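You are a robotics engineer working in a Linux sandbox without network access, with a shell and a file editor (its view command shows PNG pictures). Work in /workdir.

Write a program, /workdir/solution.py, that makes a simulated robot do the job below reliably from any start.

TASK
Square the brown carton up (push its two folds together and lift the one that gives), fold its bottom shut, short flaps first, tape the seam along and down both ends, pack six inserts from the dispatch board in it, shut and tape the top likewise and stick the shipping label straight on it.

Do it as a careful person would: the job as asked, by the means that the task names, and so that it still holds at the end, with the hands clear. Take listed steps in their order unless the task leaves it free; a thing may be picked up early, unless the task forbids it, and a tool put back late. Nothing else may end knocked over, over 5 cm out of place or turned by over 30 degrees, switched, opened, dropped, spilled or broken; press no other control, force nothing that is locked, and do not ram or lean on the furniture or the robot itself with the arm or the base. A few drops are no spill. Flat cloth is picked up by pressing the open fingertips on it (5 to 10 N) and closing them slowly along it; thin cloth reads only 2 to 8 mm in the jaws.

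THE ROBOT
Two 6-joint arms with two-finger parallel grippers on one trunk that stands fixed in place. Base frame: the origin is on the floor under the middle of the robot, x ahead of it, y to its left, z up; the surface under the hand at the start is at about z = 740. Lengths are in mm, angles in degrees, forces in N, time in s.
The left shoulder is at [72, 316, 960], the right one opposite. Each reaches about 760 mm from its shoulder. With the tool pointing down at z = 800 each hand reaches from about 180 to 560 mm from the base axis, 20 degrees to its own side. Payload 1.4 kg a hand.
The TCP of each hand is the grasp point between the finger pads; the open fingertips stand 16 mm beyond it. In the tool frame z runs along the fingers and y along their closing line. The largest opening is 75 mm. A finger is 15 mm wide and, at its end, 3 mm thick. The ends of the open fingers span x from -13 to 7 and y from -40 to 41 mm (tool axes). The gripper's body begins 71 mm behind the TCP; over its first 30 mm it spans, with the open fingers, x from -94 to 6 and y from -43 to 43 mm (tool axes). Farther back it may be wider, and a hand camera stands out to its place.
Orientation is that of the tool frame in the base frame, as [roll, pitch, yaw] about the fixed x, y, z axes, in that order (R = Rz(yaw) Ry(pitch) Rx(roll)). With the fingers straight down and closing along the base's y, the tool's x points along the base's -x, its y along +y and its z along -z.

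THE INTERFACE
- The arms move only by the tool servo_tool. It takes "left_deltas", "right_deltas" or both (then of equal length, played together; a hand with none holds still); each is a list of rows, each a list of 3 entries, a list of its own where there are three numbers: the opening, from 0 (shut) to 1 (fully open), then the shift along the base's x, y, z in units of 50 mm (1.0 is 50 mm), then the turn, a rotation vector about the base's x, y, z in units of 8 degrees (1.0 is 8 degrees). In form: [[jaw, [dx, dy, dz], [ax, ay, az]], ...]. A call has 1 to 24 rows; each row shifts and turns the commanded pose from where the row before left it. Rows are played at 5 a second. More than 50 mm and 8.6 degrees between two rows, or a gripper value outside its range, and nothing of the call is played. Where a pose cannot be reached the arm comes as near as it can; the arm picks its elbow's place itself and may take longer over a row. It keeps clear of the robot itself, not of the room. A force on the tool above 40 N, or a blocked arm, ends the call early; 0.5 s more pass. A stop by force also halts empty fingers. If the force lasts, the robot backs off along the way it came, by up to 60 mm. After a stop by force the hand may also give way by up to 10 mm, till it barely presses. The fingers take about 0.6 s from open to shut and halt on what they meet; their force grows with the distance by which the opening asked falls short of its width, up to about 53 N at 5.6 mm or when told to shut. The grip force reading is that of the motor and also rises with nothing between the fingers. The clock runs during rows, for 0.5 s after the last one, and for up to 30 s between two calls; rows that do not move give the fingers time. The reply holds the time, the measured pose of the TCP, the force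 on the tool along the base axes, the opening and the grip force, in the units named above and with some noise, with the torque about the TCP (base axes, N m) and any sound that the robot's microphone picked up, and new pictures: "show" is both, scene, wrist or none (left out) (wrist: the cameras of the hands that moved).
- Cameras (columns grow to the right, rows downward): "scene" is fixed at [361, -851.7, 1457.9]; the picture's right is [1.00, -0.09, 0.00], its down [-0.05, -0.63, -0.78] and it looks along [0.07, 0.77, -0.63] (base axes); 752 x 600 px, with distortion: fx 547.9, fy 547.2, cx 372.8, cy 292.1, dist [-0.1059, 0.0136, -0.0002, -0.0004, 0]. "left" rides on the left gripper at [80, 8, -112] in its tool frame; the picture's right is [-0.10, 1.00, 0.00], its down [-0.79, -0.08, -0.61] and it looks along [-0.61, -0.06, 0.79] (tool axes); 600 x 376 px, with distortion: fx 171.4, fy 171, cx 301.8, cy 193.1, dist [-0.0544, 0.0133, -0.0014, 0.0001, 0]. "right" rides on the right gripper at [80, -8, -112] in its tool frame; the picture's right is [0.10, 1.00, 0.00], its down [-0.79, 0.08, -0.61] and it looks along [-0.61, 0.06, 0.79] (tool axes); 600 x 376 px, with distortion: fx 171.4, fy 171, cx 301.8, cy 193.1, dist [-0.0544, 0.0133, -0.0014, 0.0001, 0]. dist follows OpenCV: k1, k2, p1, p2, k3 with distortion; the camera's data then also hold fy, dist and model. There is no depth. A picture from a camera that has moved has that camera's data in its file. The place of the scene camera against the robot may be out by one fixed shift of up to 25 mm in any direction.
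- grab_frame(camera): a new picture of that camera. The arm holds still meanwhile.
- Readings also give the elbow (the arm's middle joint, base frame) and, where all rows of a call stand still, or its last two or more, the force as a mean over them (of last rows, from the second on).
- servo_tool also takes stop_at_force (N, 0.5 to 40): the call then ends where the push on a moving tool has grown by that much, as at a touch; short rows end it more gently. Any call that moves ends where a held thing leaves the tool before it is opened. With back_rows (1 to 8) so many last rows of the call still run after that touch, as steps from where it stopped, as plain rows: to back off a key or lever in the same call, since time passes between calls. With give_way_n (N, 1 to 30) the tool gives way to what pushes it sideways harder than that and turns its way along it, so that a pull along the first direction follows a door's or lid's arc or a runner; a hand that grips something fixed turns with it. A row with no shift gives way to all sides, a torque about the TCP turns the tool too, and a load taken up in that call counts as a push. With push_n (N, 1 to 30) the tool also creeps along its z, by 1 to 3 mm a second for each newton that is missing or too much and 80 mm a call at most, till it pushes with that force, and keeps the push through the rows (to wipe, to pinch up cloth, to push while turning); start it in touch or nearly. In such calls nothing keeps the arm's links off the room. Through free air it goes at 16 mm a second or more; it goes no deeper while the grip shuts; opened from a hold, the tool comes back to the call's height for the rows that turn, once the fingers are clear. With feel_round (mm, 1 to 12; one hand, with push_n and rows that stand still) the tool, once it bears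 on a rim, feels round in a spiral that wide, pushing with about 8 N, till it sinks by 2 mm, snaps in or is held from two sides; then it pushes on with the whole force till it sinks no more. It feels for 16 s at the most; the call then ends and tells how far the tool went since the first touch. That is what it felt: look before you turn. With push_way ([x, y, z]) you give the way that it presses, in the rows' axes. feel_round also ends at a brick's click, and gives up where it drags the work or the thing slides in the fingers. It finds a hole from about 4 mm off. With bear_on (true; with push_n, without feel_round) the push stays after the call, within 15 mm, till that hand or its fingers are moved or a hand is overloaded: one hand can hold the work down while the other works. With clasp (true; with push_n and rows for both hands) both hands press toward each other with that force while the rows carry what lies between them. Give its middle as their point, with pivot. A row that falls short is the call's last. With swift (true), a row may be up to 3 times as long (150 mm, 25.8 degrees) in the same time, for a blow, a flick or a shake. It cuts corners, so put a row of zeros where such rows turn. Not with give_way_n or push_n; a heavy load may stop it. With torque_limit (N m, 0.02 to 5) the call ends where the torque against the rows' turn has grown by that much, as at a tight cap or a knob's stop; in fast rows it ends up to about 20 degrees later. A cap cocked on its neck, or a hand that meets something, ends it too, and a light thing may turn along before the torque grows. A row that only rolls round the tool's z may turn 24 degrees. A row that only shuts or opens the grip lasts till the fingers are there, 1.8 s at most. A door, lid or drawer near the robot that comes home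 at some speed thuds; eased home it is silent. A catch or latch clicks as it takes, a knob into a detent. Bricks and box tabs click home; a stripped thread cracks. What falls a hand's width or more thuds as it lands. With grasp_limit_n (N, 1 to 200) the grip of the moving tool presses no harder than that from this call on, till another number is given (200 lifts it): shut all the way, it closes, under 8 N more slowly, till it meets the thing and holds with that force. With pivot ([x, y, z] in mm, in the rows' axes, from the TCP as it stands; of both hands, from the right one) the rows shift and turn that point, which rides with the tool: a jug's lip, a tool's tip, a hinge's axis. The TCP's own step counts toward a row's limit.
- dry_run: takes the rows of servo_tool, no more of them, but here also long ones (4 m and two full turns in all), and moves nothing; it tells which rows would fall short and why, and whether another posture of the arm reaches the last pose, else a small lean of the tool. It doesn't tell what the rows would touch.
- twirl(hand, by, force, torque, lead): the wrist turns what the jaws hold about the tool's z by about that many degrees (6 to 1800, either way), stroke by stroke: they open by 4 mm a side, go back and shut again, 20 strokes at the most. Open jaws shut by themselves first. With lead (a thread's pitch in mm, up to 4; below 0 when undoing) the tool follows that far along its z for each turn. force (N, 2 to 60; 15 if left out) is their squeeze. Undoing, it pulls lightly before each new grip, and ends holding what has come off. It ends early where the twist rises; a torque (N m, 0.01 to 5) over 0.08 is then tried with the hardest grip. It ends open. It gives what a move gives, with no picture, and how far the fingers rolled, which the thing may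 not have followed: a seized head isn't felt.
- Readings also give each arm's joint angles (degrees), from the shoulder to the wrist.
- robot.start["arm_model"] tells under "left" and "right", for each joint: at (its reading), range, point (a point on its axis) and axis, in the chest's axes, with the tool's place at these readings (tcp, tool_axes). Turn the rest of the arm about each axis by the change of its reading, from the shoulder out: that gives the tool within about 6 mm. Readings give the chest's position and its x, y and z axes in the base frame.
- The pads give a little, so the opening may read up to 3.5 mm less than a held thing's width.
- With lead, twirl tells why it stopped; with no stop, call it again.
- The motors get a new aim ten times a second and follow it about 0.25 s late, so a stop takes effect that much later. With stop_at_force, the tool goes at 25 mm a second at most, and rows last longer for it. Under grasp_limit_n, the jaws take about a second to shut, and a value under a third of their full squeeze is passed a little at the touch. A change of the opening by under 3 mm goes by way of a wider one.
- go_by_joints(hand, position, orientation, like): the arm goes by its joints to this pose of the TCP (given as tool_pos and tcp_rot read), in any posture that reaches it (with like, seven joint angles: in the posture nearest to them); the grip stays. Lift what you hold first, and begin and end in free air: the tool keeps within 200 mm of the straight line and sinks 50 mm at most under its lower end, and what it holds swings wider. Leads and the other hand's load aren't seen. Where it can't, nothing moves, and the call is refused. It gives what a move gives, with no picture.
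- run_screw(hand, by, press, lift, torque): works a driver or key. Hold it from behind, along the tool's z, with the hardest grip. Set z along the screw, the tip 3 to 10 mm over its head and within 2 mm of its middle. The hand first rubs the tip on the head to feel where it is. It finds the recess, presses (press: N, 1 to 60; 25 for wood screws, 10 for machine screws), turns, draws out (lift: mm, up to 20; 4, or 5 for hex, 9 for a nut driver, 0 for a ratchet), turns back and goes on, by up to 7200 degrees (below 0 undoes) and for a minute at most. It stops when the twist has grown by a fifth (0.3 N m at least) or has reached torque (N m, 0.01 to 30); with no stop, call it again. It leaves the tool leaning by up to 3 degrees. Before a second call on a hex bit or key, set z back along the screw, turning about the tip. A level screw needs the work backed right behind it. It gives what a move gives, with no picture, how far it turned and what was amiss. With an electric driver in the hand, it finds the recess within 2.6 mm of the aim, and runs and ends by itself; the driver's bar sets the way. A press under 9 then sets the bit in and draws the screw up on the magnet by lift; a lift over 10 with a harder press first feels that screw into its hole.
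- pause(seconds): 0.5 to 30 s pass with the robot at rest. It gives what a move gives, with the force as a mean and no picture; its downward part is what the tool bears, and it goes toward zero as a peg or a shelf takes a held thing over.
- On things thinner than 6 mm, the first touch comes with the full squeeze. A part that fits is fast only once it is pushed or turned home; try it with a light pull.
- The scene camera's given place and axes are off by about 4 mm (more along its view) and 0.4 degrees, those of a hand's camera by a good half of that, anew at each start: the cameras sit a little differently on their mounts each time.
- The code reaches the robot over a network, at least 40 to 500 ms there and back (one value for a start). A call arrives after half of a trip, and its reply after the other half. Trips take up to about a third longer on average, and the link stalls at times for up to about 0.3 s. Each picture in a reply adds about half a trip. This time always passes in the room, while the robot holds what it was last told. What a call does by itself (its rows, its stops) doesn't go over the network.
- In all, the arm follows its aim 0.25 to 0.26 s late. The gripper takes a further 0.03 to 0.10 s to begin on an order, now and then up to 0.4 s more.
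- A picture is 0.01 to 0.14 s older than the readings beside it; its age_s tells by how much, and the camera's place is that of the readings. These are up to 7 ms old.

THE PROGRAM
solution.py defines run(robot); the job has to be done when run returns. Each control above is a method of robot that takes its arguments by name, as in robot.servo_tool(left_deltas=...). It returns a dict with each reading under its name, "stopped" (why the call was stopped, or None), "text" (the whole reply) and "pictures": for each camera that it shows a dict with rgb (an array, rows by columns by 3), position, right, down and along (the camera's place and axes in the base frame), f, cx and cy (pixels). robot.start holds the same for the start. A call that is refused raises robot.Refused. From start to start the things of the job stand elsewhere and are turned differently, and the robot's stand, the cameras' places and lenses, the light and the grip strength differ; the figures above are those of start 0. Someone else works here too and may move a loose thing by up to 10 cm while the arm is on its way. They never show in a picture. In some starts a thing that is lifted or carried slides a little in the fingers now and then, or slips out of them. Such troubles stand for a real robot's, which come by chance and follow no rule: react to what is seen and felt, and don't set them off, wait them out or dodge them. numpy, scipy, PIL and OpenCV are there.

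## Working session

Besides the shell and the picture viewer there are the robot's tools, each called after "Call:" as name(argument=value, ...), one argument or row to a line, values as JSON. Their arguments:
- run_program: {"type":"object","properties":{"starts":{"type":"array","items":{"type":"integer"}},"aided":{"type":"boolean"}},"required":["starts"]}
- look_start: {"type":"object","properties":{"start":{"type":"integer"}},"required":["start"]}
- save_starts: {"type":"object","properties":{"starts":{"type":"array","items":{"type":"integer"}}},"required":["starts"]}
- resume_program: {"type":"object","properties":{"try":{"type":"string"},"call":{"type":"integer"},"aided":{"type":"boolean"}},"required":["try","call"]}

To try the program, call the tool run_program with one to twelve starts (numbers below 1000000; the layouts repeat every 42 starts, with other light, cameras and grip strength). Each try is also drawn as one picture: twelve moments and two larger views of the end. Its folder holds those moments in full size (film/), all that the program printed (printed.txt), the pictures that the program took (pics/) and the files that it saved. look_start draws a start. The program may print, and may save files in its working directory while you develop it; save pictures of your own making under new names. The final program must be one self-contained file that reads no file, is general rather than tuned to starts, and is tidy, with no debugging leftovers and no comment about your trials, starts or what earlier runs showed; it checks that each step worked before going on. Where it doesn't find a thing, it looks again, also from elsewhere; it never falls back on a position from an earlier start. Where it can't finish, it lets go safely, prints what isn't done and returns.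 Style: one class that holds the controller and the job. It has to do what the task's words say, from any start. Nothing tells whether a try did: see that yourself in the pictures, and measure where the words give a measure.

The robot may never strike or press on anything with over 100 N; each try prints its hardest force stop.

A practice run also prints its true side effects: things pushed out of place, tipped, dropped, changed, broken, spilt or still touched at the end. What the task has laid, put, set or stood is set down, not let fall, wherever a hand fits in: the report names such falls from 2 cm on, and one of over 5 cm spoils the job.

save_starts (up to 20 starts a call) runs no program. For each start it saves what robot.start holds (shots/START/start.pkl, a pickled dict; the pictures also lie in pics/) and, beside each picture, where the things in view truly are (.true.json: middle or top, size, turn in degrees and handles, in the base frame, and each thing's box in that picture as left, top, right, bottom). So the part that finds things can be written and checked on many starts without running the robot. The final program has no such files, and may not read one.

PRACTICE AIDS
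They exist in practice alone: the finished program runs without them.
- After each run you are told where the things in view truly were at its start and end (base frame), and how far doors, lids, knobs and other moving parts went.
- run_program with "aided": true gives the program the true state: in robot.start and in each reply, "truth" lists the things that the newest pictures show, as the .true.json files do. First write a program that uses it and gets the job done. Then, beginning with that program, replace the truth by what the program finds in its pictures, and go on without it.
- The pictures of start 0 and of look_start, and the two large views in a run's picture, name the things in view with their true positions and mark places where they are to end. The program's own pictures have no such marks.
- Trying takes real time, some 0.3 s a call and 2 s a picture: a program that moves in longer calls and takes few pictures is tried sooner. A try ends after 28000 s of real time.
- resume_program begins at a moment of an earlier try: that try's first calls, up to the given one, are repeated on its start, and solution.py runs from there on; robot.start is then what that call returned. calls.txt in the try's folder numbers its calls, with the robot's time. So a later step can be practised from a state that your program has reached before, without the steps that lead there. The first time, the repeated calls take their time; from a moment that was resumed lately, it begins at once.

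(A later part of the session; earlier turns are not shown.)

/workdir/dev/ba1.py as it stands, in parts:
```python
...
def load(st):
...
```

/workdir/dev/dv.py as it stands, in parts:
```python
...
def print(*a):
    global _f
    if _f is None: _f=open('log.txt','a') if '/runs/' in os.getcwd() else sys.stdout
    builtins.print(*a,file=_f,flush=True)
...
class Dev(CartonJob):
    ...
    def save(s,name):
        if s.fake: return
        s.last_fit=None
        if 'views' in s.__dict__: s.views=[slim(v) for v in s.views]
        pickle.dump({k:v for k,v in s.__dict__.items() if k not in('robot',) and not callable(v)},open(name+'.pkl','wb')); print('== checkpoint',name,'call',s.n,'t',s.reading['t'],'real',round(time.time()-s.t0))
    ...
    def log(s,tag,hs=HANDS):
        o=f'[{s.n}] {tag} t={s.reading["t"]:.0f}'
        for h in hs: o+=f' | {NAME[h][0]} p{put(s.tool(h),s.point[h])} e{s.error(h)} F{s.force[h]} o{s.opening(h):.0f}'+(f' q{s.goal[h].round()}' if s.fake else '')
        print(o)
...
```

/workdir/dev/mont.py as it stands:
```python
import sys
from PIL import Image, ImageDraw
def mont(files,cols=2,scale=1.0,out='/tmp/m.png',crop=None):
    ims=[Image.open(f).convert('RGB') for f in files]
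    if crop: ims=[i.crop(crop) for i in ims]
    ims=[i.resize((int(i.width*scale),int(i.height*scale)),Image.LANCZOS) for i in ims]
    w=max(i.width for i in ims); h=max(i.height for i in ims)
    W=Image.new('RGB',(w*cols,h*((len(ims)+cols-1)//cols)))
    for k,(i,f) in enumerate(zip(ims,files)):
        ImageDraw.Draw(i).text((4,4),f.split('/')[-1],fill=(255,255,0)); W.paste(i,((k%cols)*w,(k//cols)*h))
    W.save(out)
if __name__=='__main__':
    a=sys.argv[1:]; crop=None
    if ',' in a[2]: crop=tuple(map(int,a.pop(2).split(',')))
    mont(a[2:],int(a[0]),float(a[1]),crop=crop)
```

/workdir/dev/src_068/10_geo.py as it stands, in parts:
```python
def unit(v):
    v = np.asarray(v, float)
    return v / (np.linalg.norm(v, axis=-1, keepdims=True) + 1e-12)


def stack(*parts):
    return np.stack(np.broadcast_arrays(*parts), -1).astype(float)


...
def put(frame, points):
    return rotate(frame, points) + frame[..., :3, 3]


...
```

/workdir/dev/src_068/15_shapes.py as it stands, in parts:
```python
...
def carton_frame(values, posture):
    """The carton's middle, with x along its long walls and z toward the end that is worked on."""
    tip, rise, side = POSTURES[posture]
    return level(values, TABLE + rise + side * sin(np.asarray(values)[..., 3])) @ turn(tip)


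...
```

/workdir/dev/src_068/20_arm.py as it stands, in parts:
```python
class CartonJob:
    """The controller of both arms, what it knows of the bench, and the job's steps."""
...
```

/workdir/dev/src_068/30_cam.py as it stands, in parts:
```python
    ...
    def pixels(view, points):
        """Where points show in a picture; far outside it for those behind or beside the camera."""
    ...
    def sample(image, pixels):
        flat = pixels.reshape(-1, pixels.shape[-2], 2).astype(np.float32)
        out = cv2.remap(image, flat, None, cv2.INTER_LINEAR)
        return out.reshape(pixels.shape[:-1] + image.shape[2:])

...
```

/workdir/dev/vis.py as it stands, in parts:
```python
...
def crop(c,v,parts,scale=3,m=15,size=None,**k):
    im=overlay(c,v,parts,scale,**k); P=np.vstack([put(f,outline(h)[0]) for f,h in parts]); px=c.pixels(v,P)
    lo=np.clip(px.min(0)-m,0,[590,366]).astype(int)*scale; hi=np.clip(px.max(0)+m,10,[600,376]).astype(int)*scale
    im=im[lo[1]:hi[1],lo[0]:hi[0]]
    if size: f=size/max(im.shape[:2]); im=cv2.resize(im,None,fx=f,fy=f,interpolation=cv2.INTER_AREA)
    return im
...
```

View /tmp/m.png

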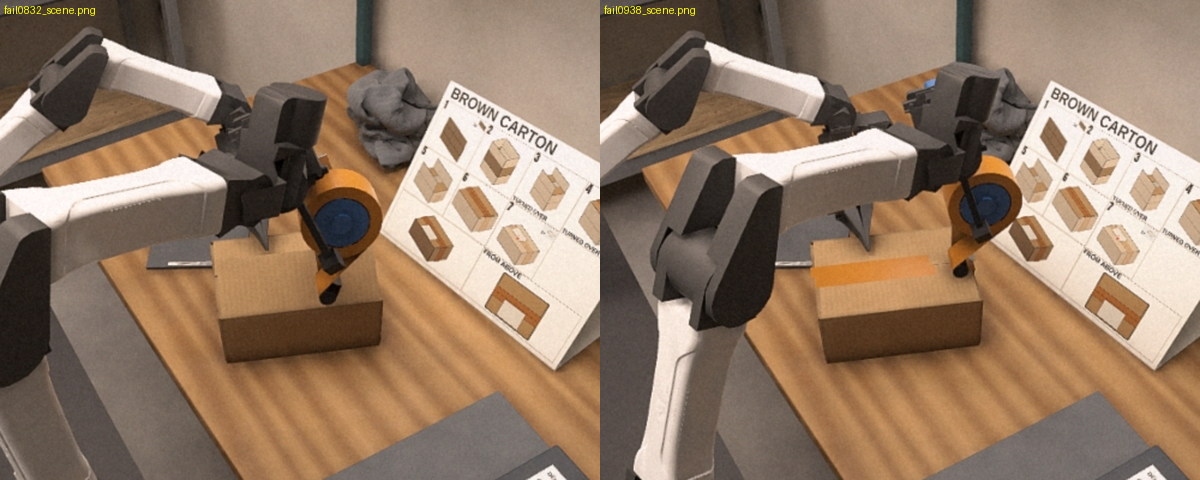

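```bash
cd /workdir && for s in 101 92 88; do echo "# $s"; bash dev/f $s s08 150 230 068 | grep -E "want|in hand|FAIL|rips" | cut -c1-75 | head -$([ $s = 101 ] && echo 26 || echo 8); done; grep "in hand" runs/068_start101/log.txt | tail -22 | sed 's/  */ /g' | tr '\n' ';'; python3 - <<'E'
import pickle,numpy as np,sys
sys.path.insert(0,'/workdir/dev')
import dv
for s in (101,92,88,96,106):
    for k in ('s05','s09'):
        d=pickle.load(open(f'/workdir/runs/068_start{s}/{k}.pkl','rb')); print(s,k,d['trim'][-1].round(1),d['trim'][1].round(1))
E
```

```text
# 101
[829] want[-86 568 85] read[-82 568 82] true[-184 551 2] a12 F[0 0 0] o22 [
 want[-85 565 85] read[-81 565 82] true[-185 550 3] a12 F[0 0 0] o22
FAIL tape the top tape:1965>tape:1657>tack:1611>travel:592>follow:438 the a
[833] want[-48 76 106] read[-48 76 106] true[-37 92 99] a71 F[0 0 0] o22 [4
[839] want[105 427 78] read[103 435 83] true[157 511 149] a147 F[0 0 0] o22
[842] want[107 428 78] read[105 435 83] true[158 511 147] a146 F[0 0 0] o22
 want[106 422 78] read[104 430 83] true[158 511 147] a146 F[0 0 0] o22
 want[-159 -6 75] read[-163 -11 91] true[-159 2 94] a84 F[0 0 0] o22 rip ri
 want[-160 -13 75] read[-163 -18 86] true[-159 -4 92] a84 F[0 0 0] o22
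 want[-160 -13 75] read[-164 -18 86] true[-159 -4 92] a84 F[0 0 0] o22 rip
 want[-135 -5 77] read[-133 -10 80] true[-131 5 80] a82 F[0 0 0] o22 snap, 
 want[151 -6 70] read[142 -6 79] true[141 4 72] a41 F[0 0 0] o22
 rips [1 0]
 want[162 -5 90] read[164 -11 92] true[172 13 87] a48 F[0 0 0] o22
 want[162 -5 90] read[164 -11 92] true[173 13 87] a49 F[0 0 0] o22 snap rip
 want[-136 -14 77] read[-135 -16 89] true[-133 1 90] a81 F[0 0 0] o22
FAIL tape the top tape:1965>tape:1660>strip:1634>hover:1586>settle:477 the 
[939] want[-103 -6 64] read[-103 -6 64] true[-100 11 65] a77 F[0 0 0] o22 [
[945] want[107 426 63] read[106 432 67] true[166 510 125] a144 F[0 0 0] o22
[948] want[107 428 63] read[105 434 67] true[166 510 126] a144 F[0 0 0] o22
 want[105 424 63] read[104 430 67] true[166 509 125] a144 F[0 0 0] o22
 want[107 423 63] read[106 430 67] true[166 509 125] a144 F[0 0 0] o22 rip 
 want[-137 -4 77] read[-139 -10 89] true[-138 5 90] a81 F[0 0 0] o22 rip ri
 want[152 -5 70] read[144 0 76] true[147 10 75] a41 F[0 0 0] o22 rip rip
 rips [1 2]
 want[161 -5 90] read[163 -12 93] true[172 1 90] a49 F[0 0 0] o22
# 92
FAIL tape the top tape:1965>tape:1655>take_gun:1457>move:2017>move:462 the 
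[594] want[-204 480 96] read[-204 480 96] true[-265 440 -93] a11 F[0 0 0] o
[615] want[-172 481 80] read[-171 482 74] true[-265 440 -1] a11 F[0 0 0] o2
 want[-175 476 80] read[-175 476 75] true[-264 440 -3] a12 F[0 0 0] o22 rip
 want[-162 -4 75] read[-172 -5 85] true[-168 5 85] a84 F[0 0 0] o22
 want[-162 -5 75] read[-172 -5 85] true[-168 5 85] a84 F[0 0 0] o22 rip rip
 want[-135 -5 77] read[-134 -10 79] true[-132 -3 79] a82 F[0 0 0] o22 rip r
 want[156 -5 70] read[156 -5 74] true[155 2 71] a42 F[0 0 0] o22 rip rip
# 88
[761] want[-122 459 84] read[-122 459 77] true[-231 423 0] a11 F[0 0 0] o22
 want[-124 455 84] read[-125 455 77] true[-231 419 -2] a12 F[0 0 0] o22 rip
 want[-160 -6 75] read[-168 -9 88] true[-163 -5 89] a84 F[0 0 0] o22
 want[-161 -6 75] read[-169 -9 88] true[-164 -4 89] a84 F[0 0 0] o22 rip sn
 want[-135 -5 77] read[-132 -8 75] true[-129 -3 75] a83 F[0 0 0] o22 rip sn
 want[152 -6 70] read[152 -7 75] true[156 -0 72] a43 F[0 0 0] o22
 rips [2 0]
 want[161 -4 90] read[162 -10 92] true[169 15 87] a49 F[0 0 0] o22
 in hand [1.2 0.1 1.9] 0.54 [ 2.7 0. -6.3]; in hand [ 3.8 -0.6 0.9] 0.59 [ 4.4 0. -3.5]; in hand [-1.5 0.5 -2.3] 0.44 [-3.2 0. 8.3]; in hand [ 7.6 -0.8 2. ] 0.49 [ 9.1 -0. -7.7]; in hand [ 0. -1.4 -0.5] 0.62 [-0.4 0. 0.5]; in hand [-1.9 -1.1 0. ] 0.64 [-1.9 0. -1.1]; in hand [ 0.2 -0.9 -0.8] 0.54 [-0.3 0. 1.9]; in hand [0.1 0.2 0.2] 0.56 [ 0.2 0. -0.4]; in hand [ 4.5 -1.1 -2.1] 0.51 [3.1 0. 5.9]; in hand [ 0.3 -0. 1.1] 0.47 [ 1.1 0. -3.9]; in hand [ 6.5 -0.2 -3.6] 0.49 [ 3.9 0. 12.1]; in hand [0.3 1.6 1.4] 0.59 [ 1.4 0. -3.3]; in hand [ 4.6 0.2 -2.1] 0.51 [ 2.8 -0. 7.8]; in hand [ 0.5 -0. 1.3] 0.46 [ 1.6 0. -4.8]; in hand [0.1 0.4 0.2] 0.32 [ 0.3 0. -0.2]; in hand [-0.3 0.7 -1.4] 0.56 [-1.6 0. 5.9]; in hand [ 0.6 -0.3 1.3] 0.45 [ 1.7 -0. -5. ]; in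 hand [-0.1 0.4 0.3] 0.43 [ 0.2 0. -0.8]; in hand [-1.7 1. -5.3] 0.31 [-6.9 0. 19.9]; in hand [8.3 0.6 4.1] 0.55 [ 12.6 -0. -13.9]; in hand [-0.2 -0. -0.5] 0.38 [-0.7 0. 1.7]; in hand [ 0.2 -0.2 0.5] 0.52 [ 0.7 0. -1.9];101 s05 [-1.1 -0.6  0.8 -1.8  0.3 -1.7] [ 0.  -0.4  0.4 -0.9 -0.3  0.9]
101 s09 [ 0.4  2.2  0.2 -1.5  2.5  3.3] [ 0.   0.1 -0.2  0.1 -0.6  0.1]
92 s05 [ 0.1 -0.2  0.4 -1.  -0.  -0.5] [-0.   0.1 -0.1  0.  -0.   0. ]
92 s09 [-0.1  0.5 -0.9  0.4  0.8 -0.1] [-0.1  0.4 -0.3  0.2 -0.2  0. ]
88 s05 [-0.5  0.4 -0.2 -0.6  0.8 -0.4] [-0.1  0.1  0.   0.  -0.1  0.1]
88 s09 [-0.1 -0.1  0.  -0.7 -0.  -0.3] [ 0.  -0.   0.1 -0.1  0.3  0. ]
96 s05 [ 0.   0.  -0.5 -0.3  1.1 -0.1] [-0.1  0.  -0.1  0.  -0.1  0. ]
96 s09 [ 0.  -0.1 -1.   0.   0.6 -0.2] [-0.   0.1 -0.1  0.   0.  -0. ]
106 s05 [-0.7  0.5 -0.4 -0.5  1.2 -0.1] [ 0.   0.   0.  -0.  -0.1 -0.1]
106 s09 [-0.5  0.2  0.  -0.6  0.9 -0.2] [ 0.  -0.9  0.5 -0.4 -0.3  0. ]
```

```bash
cd /workdir && ls runs/068_start106/film; for s in 106 101 87 88 91 92 94; do ls runs/068_start$s/pics/*left.png | sort -t/ -k4 -n | tail -1; done > /tmp/l.txt; cat /tmp/l.txt | head -2; python3 dev/mont.py 3 0.85 $(head -6 /tmp/l.txt)
```

```text
00_0s.png
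01_56s.png
02_103s.png
03_192s.png
04_310s.png
05_432s.png
06_660s.png
07_871s.png
08_1074s.png
09_1326s.png
10_1550s.png
11_1780s.png
runs/068_start106/pics/974_left.png
runs/068_start101/pics/1298_left.png
```

View /tmp/m.png

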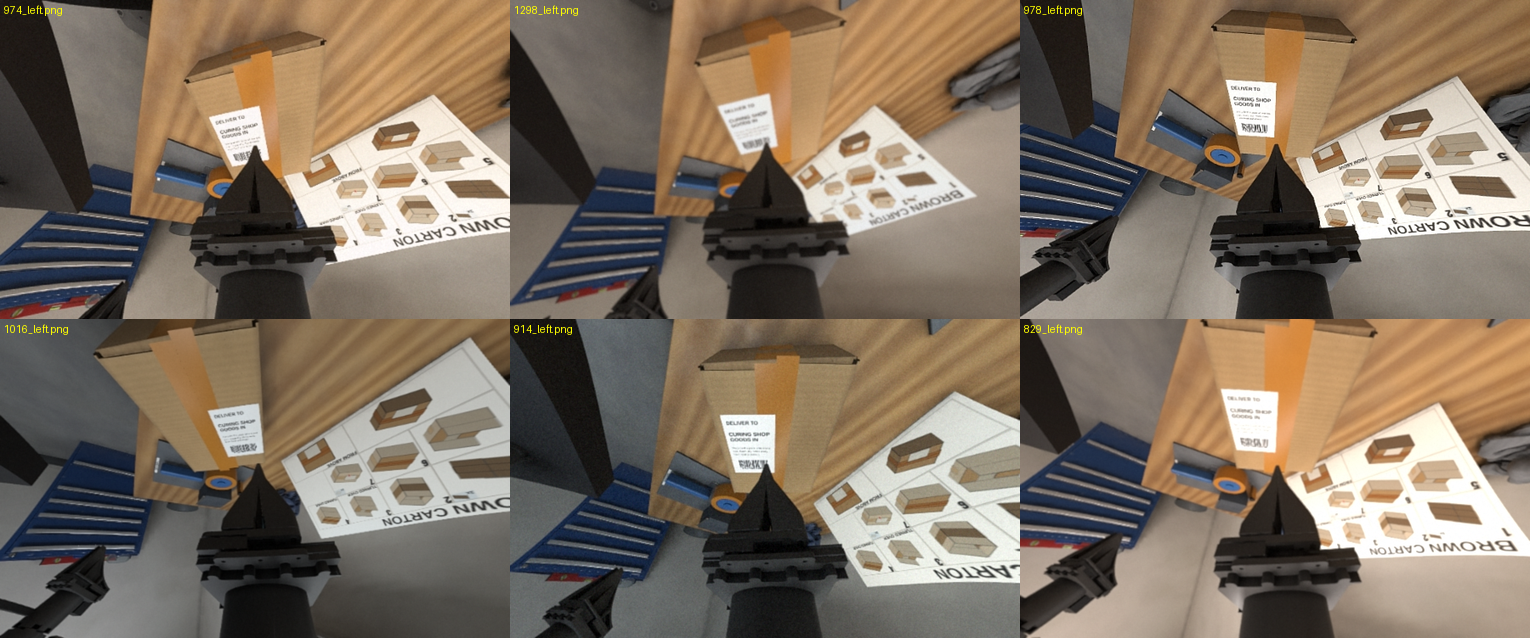

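```bash
cd /workdir && python3 - <<'E'
from PIL import Image
import glob,os
ims=[]
for s,box in ((106,(200,10,400,110)),(101,(200,0,400,100)),(87,(210,0,410,100)),(91,(210,10,410,110))):
    f=sorted(glob.glob(f'runs/068_start{s}/pics/*left.png'),key=lambda f:int(os.path.basename(f).split('_')[0]))[-1]
    ims.append(Image.open(f).crop(box).resize((600,300),Image.LANCZOS))
for s in (106,101):
    f=sorted(glob.glob(f'runs/068_start{s}/pics/*right.png'),key=lambda f:int(os.path.basename(f).split('_')[0]))[-1]
    ims.append(Image.open(f).crop((0,0,600,300)))
o=Image.new('RGB',(1200,900))
for i,m in enumerate(ims): o.paste(m,(600*(i%2),300*(i//2)))
o.save('/tmp/m.png')
E
bash dev/f 106 s08 60 130 068 | grep -E "want|rips|red" | cut -c1-110 | head -24
```

```text
[674] want[-59 517 85] read[-54 520 83] true[-170 493 4] a11 F[0 0 0] o22 None bT=47 fT=53
 red ........................... [2 2 2 2 2 2 2 2 2 2 18 16 21 10 5 4 6 7 3 2 2 2 2 2 2 2 1 1]
 want[-57 515 85] read[-53 518 84] true[-167 491 2] a12 F[0 0 0] o22 rip rip rip rip snap
 red ......#############........ [5 4 6 6 5 6 3 0 0 0 0 0 0 0 0 0 0 0 0 6 8 7 6 6 6 6 6 6]
 want[-160 -6 75] read[-167 -7 84] true[-164 -3 87] a84 F[0 0 0] o22
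 red ......#############........ [5 4 6 6 6 6 3 0 0 0 0 0 0 0 0 0 0 0 1 7 9 9 8 8 6 5 5 5]
 want[-160 -6 75] read[-168 -7 84] true[-165 -3 87] a84 F[0 0 0] o22 rip snap, rip
 red ......#############........ [6 5 8 5 7 6 3 0 0 0 0 0 0 0 0 0 0 0 1 6 7 7 7 7 7 6 6 6]
 want[-135 -5 77] read[-131 -3 68] true[-129 5 70] a83 F[0 0 0] o22 rip rip rip rip rip rip rip rip
 red ############################ [0 0 0 0 0 0 0 0 0 0 0 0 0 0 0 0 0 0 0 0 1 1 1 1 1 1 0 1]
 want[152 -6 70] read[155 -7 75] true[158 -1 75] a43 F[0 0 0] o22
 rips [2 0]
 red ############################ [0 0 0 0 0 0 0 0 0 0 0 0 0 0 0 0 0 0 0 0 1 1 1 1 1 1 1 1]
 want[162 -4 90] read[165 -10 88] true[171 14 85] a49 F[0 0 0] o22
 red ############################ [0 0 0 0 0 0 0 0 0 0 0 0 0 0 0 0 0 0 0 0 1 1 1 1 1 1 0 1]
 want[160 -4 90] read[163 -11 88] true[169 13 85] a49 F[0 0 0] o22 snap
 red ############################ [0 0 1 0 0 0 0 0 1 0 0 0 0 0 1 1 0 0 0 0 0 1 1 1 1 1 1 0]
 want[153 -13 70] read[157 -11 68] true[159 12 66] a43 F[0 0 0] o22 rip
 rips [2 1]
 red ############################ [0 1 0 0 0 0 0 1 0 0 0 0 0 0 0 1 1 1 0 1 1 1 1 1 1 1 1 0]
 want[160 -14 90] read[164 -21 89] true[169 -8 88] a48 F[0 0 0] o22
 red ############################ [0 0 1 0 0 0 0 0 1 1 0 0 0 0 0 0 1 1 1 1 1 1 1 1 1 1 1 0]
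 want[159 -12 90] read[163 -19 89] true[168 -7 88] a48 F[0 0 0] o22 snap
 red ############################ [0 1 1 0 0 0 0 1 1 1 0 0 0 0 1 1 1 1 1 1 0 1 1 1 1 1 0 0]
```

View /tmp/m.png

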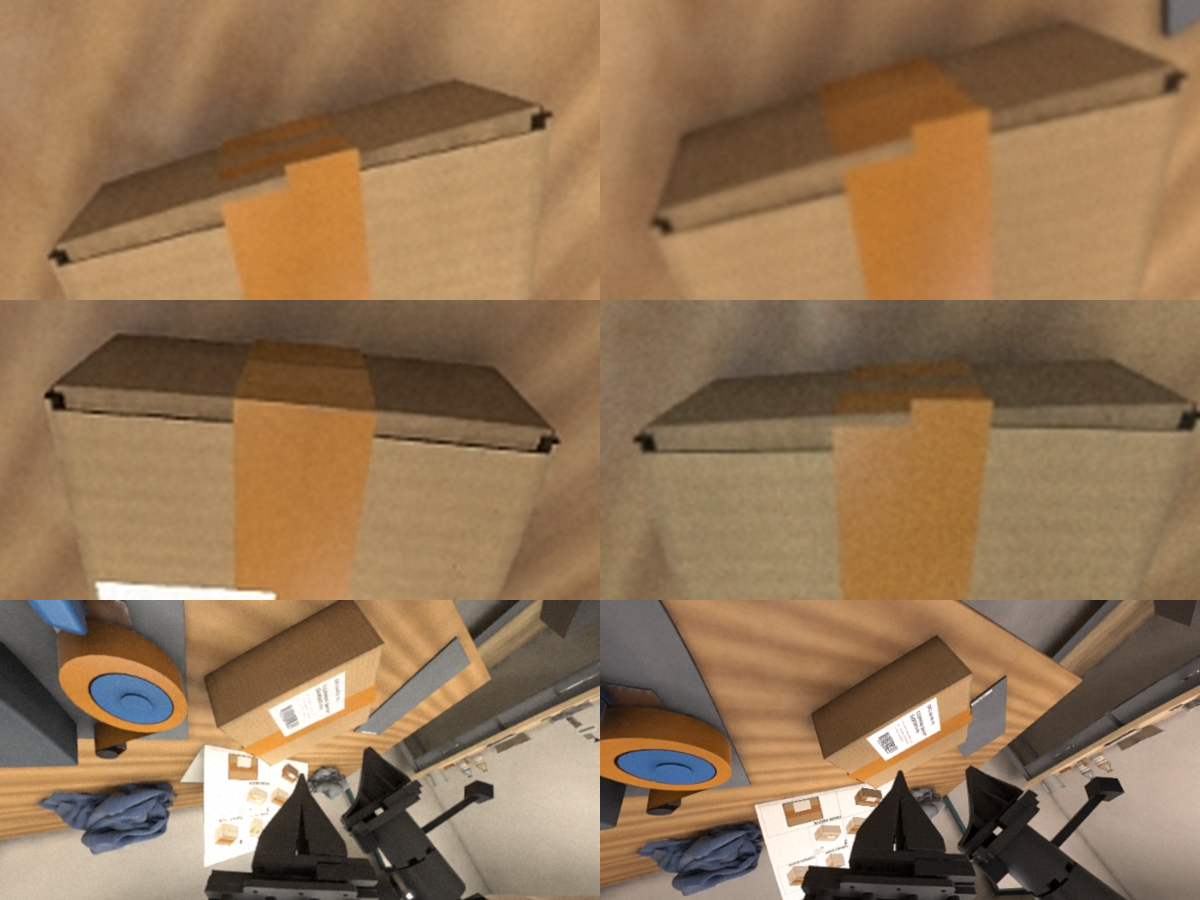

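```bash
cd /workdir && cat > /tmp/walls.py <<'E'
import sys,glob,pickle,re; sys.path.insert(0,'/workdir/dev')
from dv import *
from PIL import Image,ImageDraw
run=sys.argv[1]; rows=[]
for s in sys.argv[2:]:
    d=f'/workdir/runs/{run}_start{s}'; L=open(d+'/log.txt').read()
    ck={m[1]:int(m[2]) for m in re.finditer(r'checkpoint (s\d+) call (\d+)',L)}
    row=[]
    for lo,hi in ((ck['s05'],ck['s06']+25),(ck['s07'],ck['s08']),(ck.get('s09',9999),9999)):
        best={}
        for f in sorted(glob.glob(d+'/look*.pk')):
            n=int(f[-7:-3])
            if not lo<=n<=hi: continue
            k=pickle.load(open(f,'rb'))
            if k['name']!='carton': continue
            if lo==ck['s05'] and k['posture']!='upright': continue
            C=carton_frame(k['got'],k['posture'])
            for e in (1,-1):
                P=put(C,stack(123.5*e,np.arange(-45,45.1,0.75),np.arange(60,-60,-0.75)[:,None]))
                for v in k['views']:
                    sight=v['pose'][:3,3]-P[80,60]; q=unit(sight)@C[:3,0]*e/np.linalg.norm(sight)*300
                    px=CartonJob.pixels(v,P); q*=CartonJob.sample(v['clear'],px).mean()**3
                    if q>best.get(e,(0.02,))[0]: best[e]=(q,CartonJob.sample(v['rgb'],px))
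        for e in (1,-1):
            im=best[e][1] if e in best else np.zeros((160,121,3),np.uint8)
            im=(im*(150/max(im.mean(),1))*0.8).clip(0,255).astype(np.uint8)
            row.append(im)
    im=Image.fromarray(np.hstack(row)); ImageDraw.Draw(im).text((2,2),s,fill=(255,255,0)); rows.append(np.array(im))
if len(rows)%2: rows.append(0*rows[0])
Image.fromarray(np.hstack([np.vstack(rows[::2]),np.vstack(rows[1::2])])).save('/tmp/m.png')
E
python3 /tmp/walls.py 068 87 88 91 92 94 96 101 106
```

```text
(no output)
```

View /tmp/m.png

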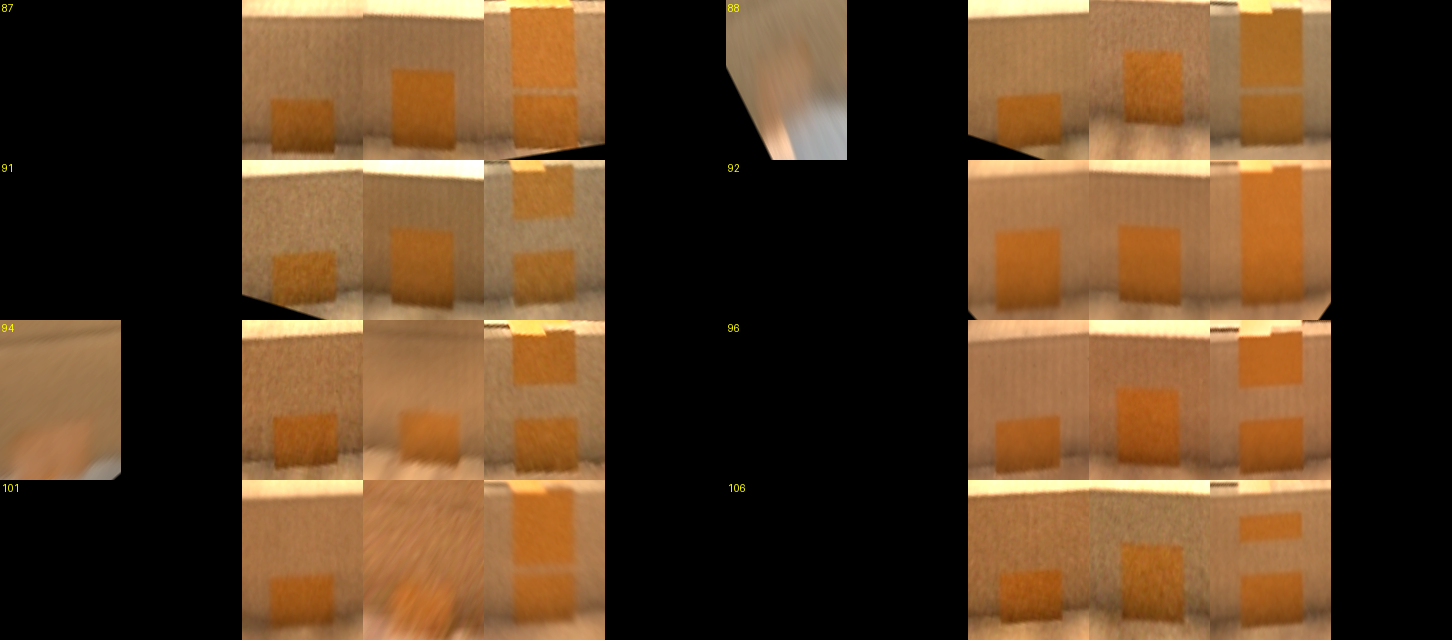

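```bash
cd /workdir && cat runs/068_start*/log.txt | grep -o "heard:.*" | sort | uniq -c | sort -rn | head; for s in 87 91 92; do sed -n "/checkpoint s08/,/checkpoint s09/p" runs/068_start$s/log.txt | grep -E "heard|rips|glance|in hand" | sed -E "s/.*\[([0-9]+)\] .*heard: (.*)'\]/\1\2/; s/.*glance.*/G/; s/.*in hand.*/H/" | tr '\n' ' '; echo; done; grep -h "look wide" runs/068_start*/log.txt | grep -v carton | head
```

```text
    400 heard: rip']
     69 heard: snap']
      8 heard: snap, rip']
H G H 670rip 672rip 673rip 676snap G G H 686rip 688rip G 693rip H 699rip 700rip 701rip 702rip 704rip 706rip G H    rips [2. 0.] G G 725snap H G H    rips [2. 0.] G G G H    rips [2. 0.] G G H 781rip 783rip 784rip 786rip 787rip 789rip 790rip G H 800rip 803rip    rips [2. 2.] G G 809snap H    rips [2. 2.] G H 
H G H 693rip 696rip 697rip 698rip 699rip 701snap G G H 709rip 711rip G H 721rip 723rip 724rip 725rip 726rip 727rip 728rip 729rip 730rip G H 738rip    rips [2. 1.] G G 747snap G H 755rip 757rip    rips [2. 3.] G 765snap H 
H H G H 627rip 629rip 630rip 631rip 633snap G G H 642rip 644rip G 649rip H 656rip 657rip 659rip 660rip 661rip 662rip G H 671rip 674rip    rips [2. 2.] G 681snap H 
   look wide insert 5 upright [ 526.4  321.6 -117.1] 0.33
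   look wide insert 5 upright [543.1 325.8 -29.5] 0.61
   look wide insert 2 upright [500.2 381.6  29.1] 0.49
   look wide insert 3 upright [407.1 368.8  30.5] 0.43
   look wide insert 3 upright [289.  362.7  -1.2] 0.24
   look wide insert 3 upright [404.5 466.1  31. ] 0.1
   look wide insert 3 upright [484.2 287.5   7.4] 0.21
   look wide insert 3 upright [288.7 372.5  -0.1] 0.22
   look wide insert 3 upright [490.6 280.    3.3] 0.2
   look wide insert 3 upright [410.3 477.2 119. ] 0.26
```

```bash
cd /workdir && ls runs/068_start91/pics | grep right.png | sort -n | awk -F_ '$1>730 && $1<830' | tr '\n' ' '; F=$(ls runs/068_start91/pics | grep right.png | sort -n | awk -F_ '$1>745 && $1<830 {print "runs/068_start91/pics/"$0}' | head -5); python3 dev/mont.py 3 0.75 $F $(ls runs/068_start91/pics | grep left.png | sort -n | awk -F_ '$1>790 {print "runs/068_start91/pics/"$0}' | head -1)
```

```text
734_right.png 736_right.png 741_right.png 752_right.png 768_right.png 780_right.png 797_right.png 814_right.png 
```

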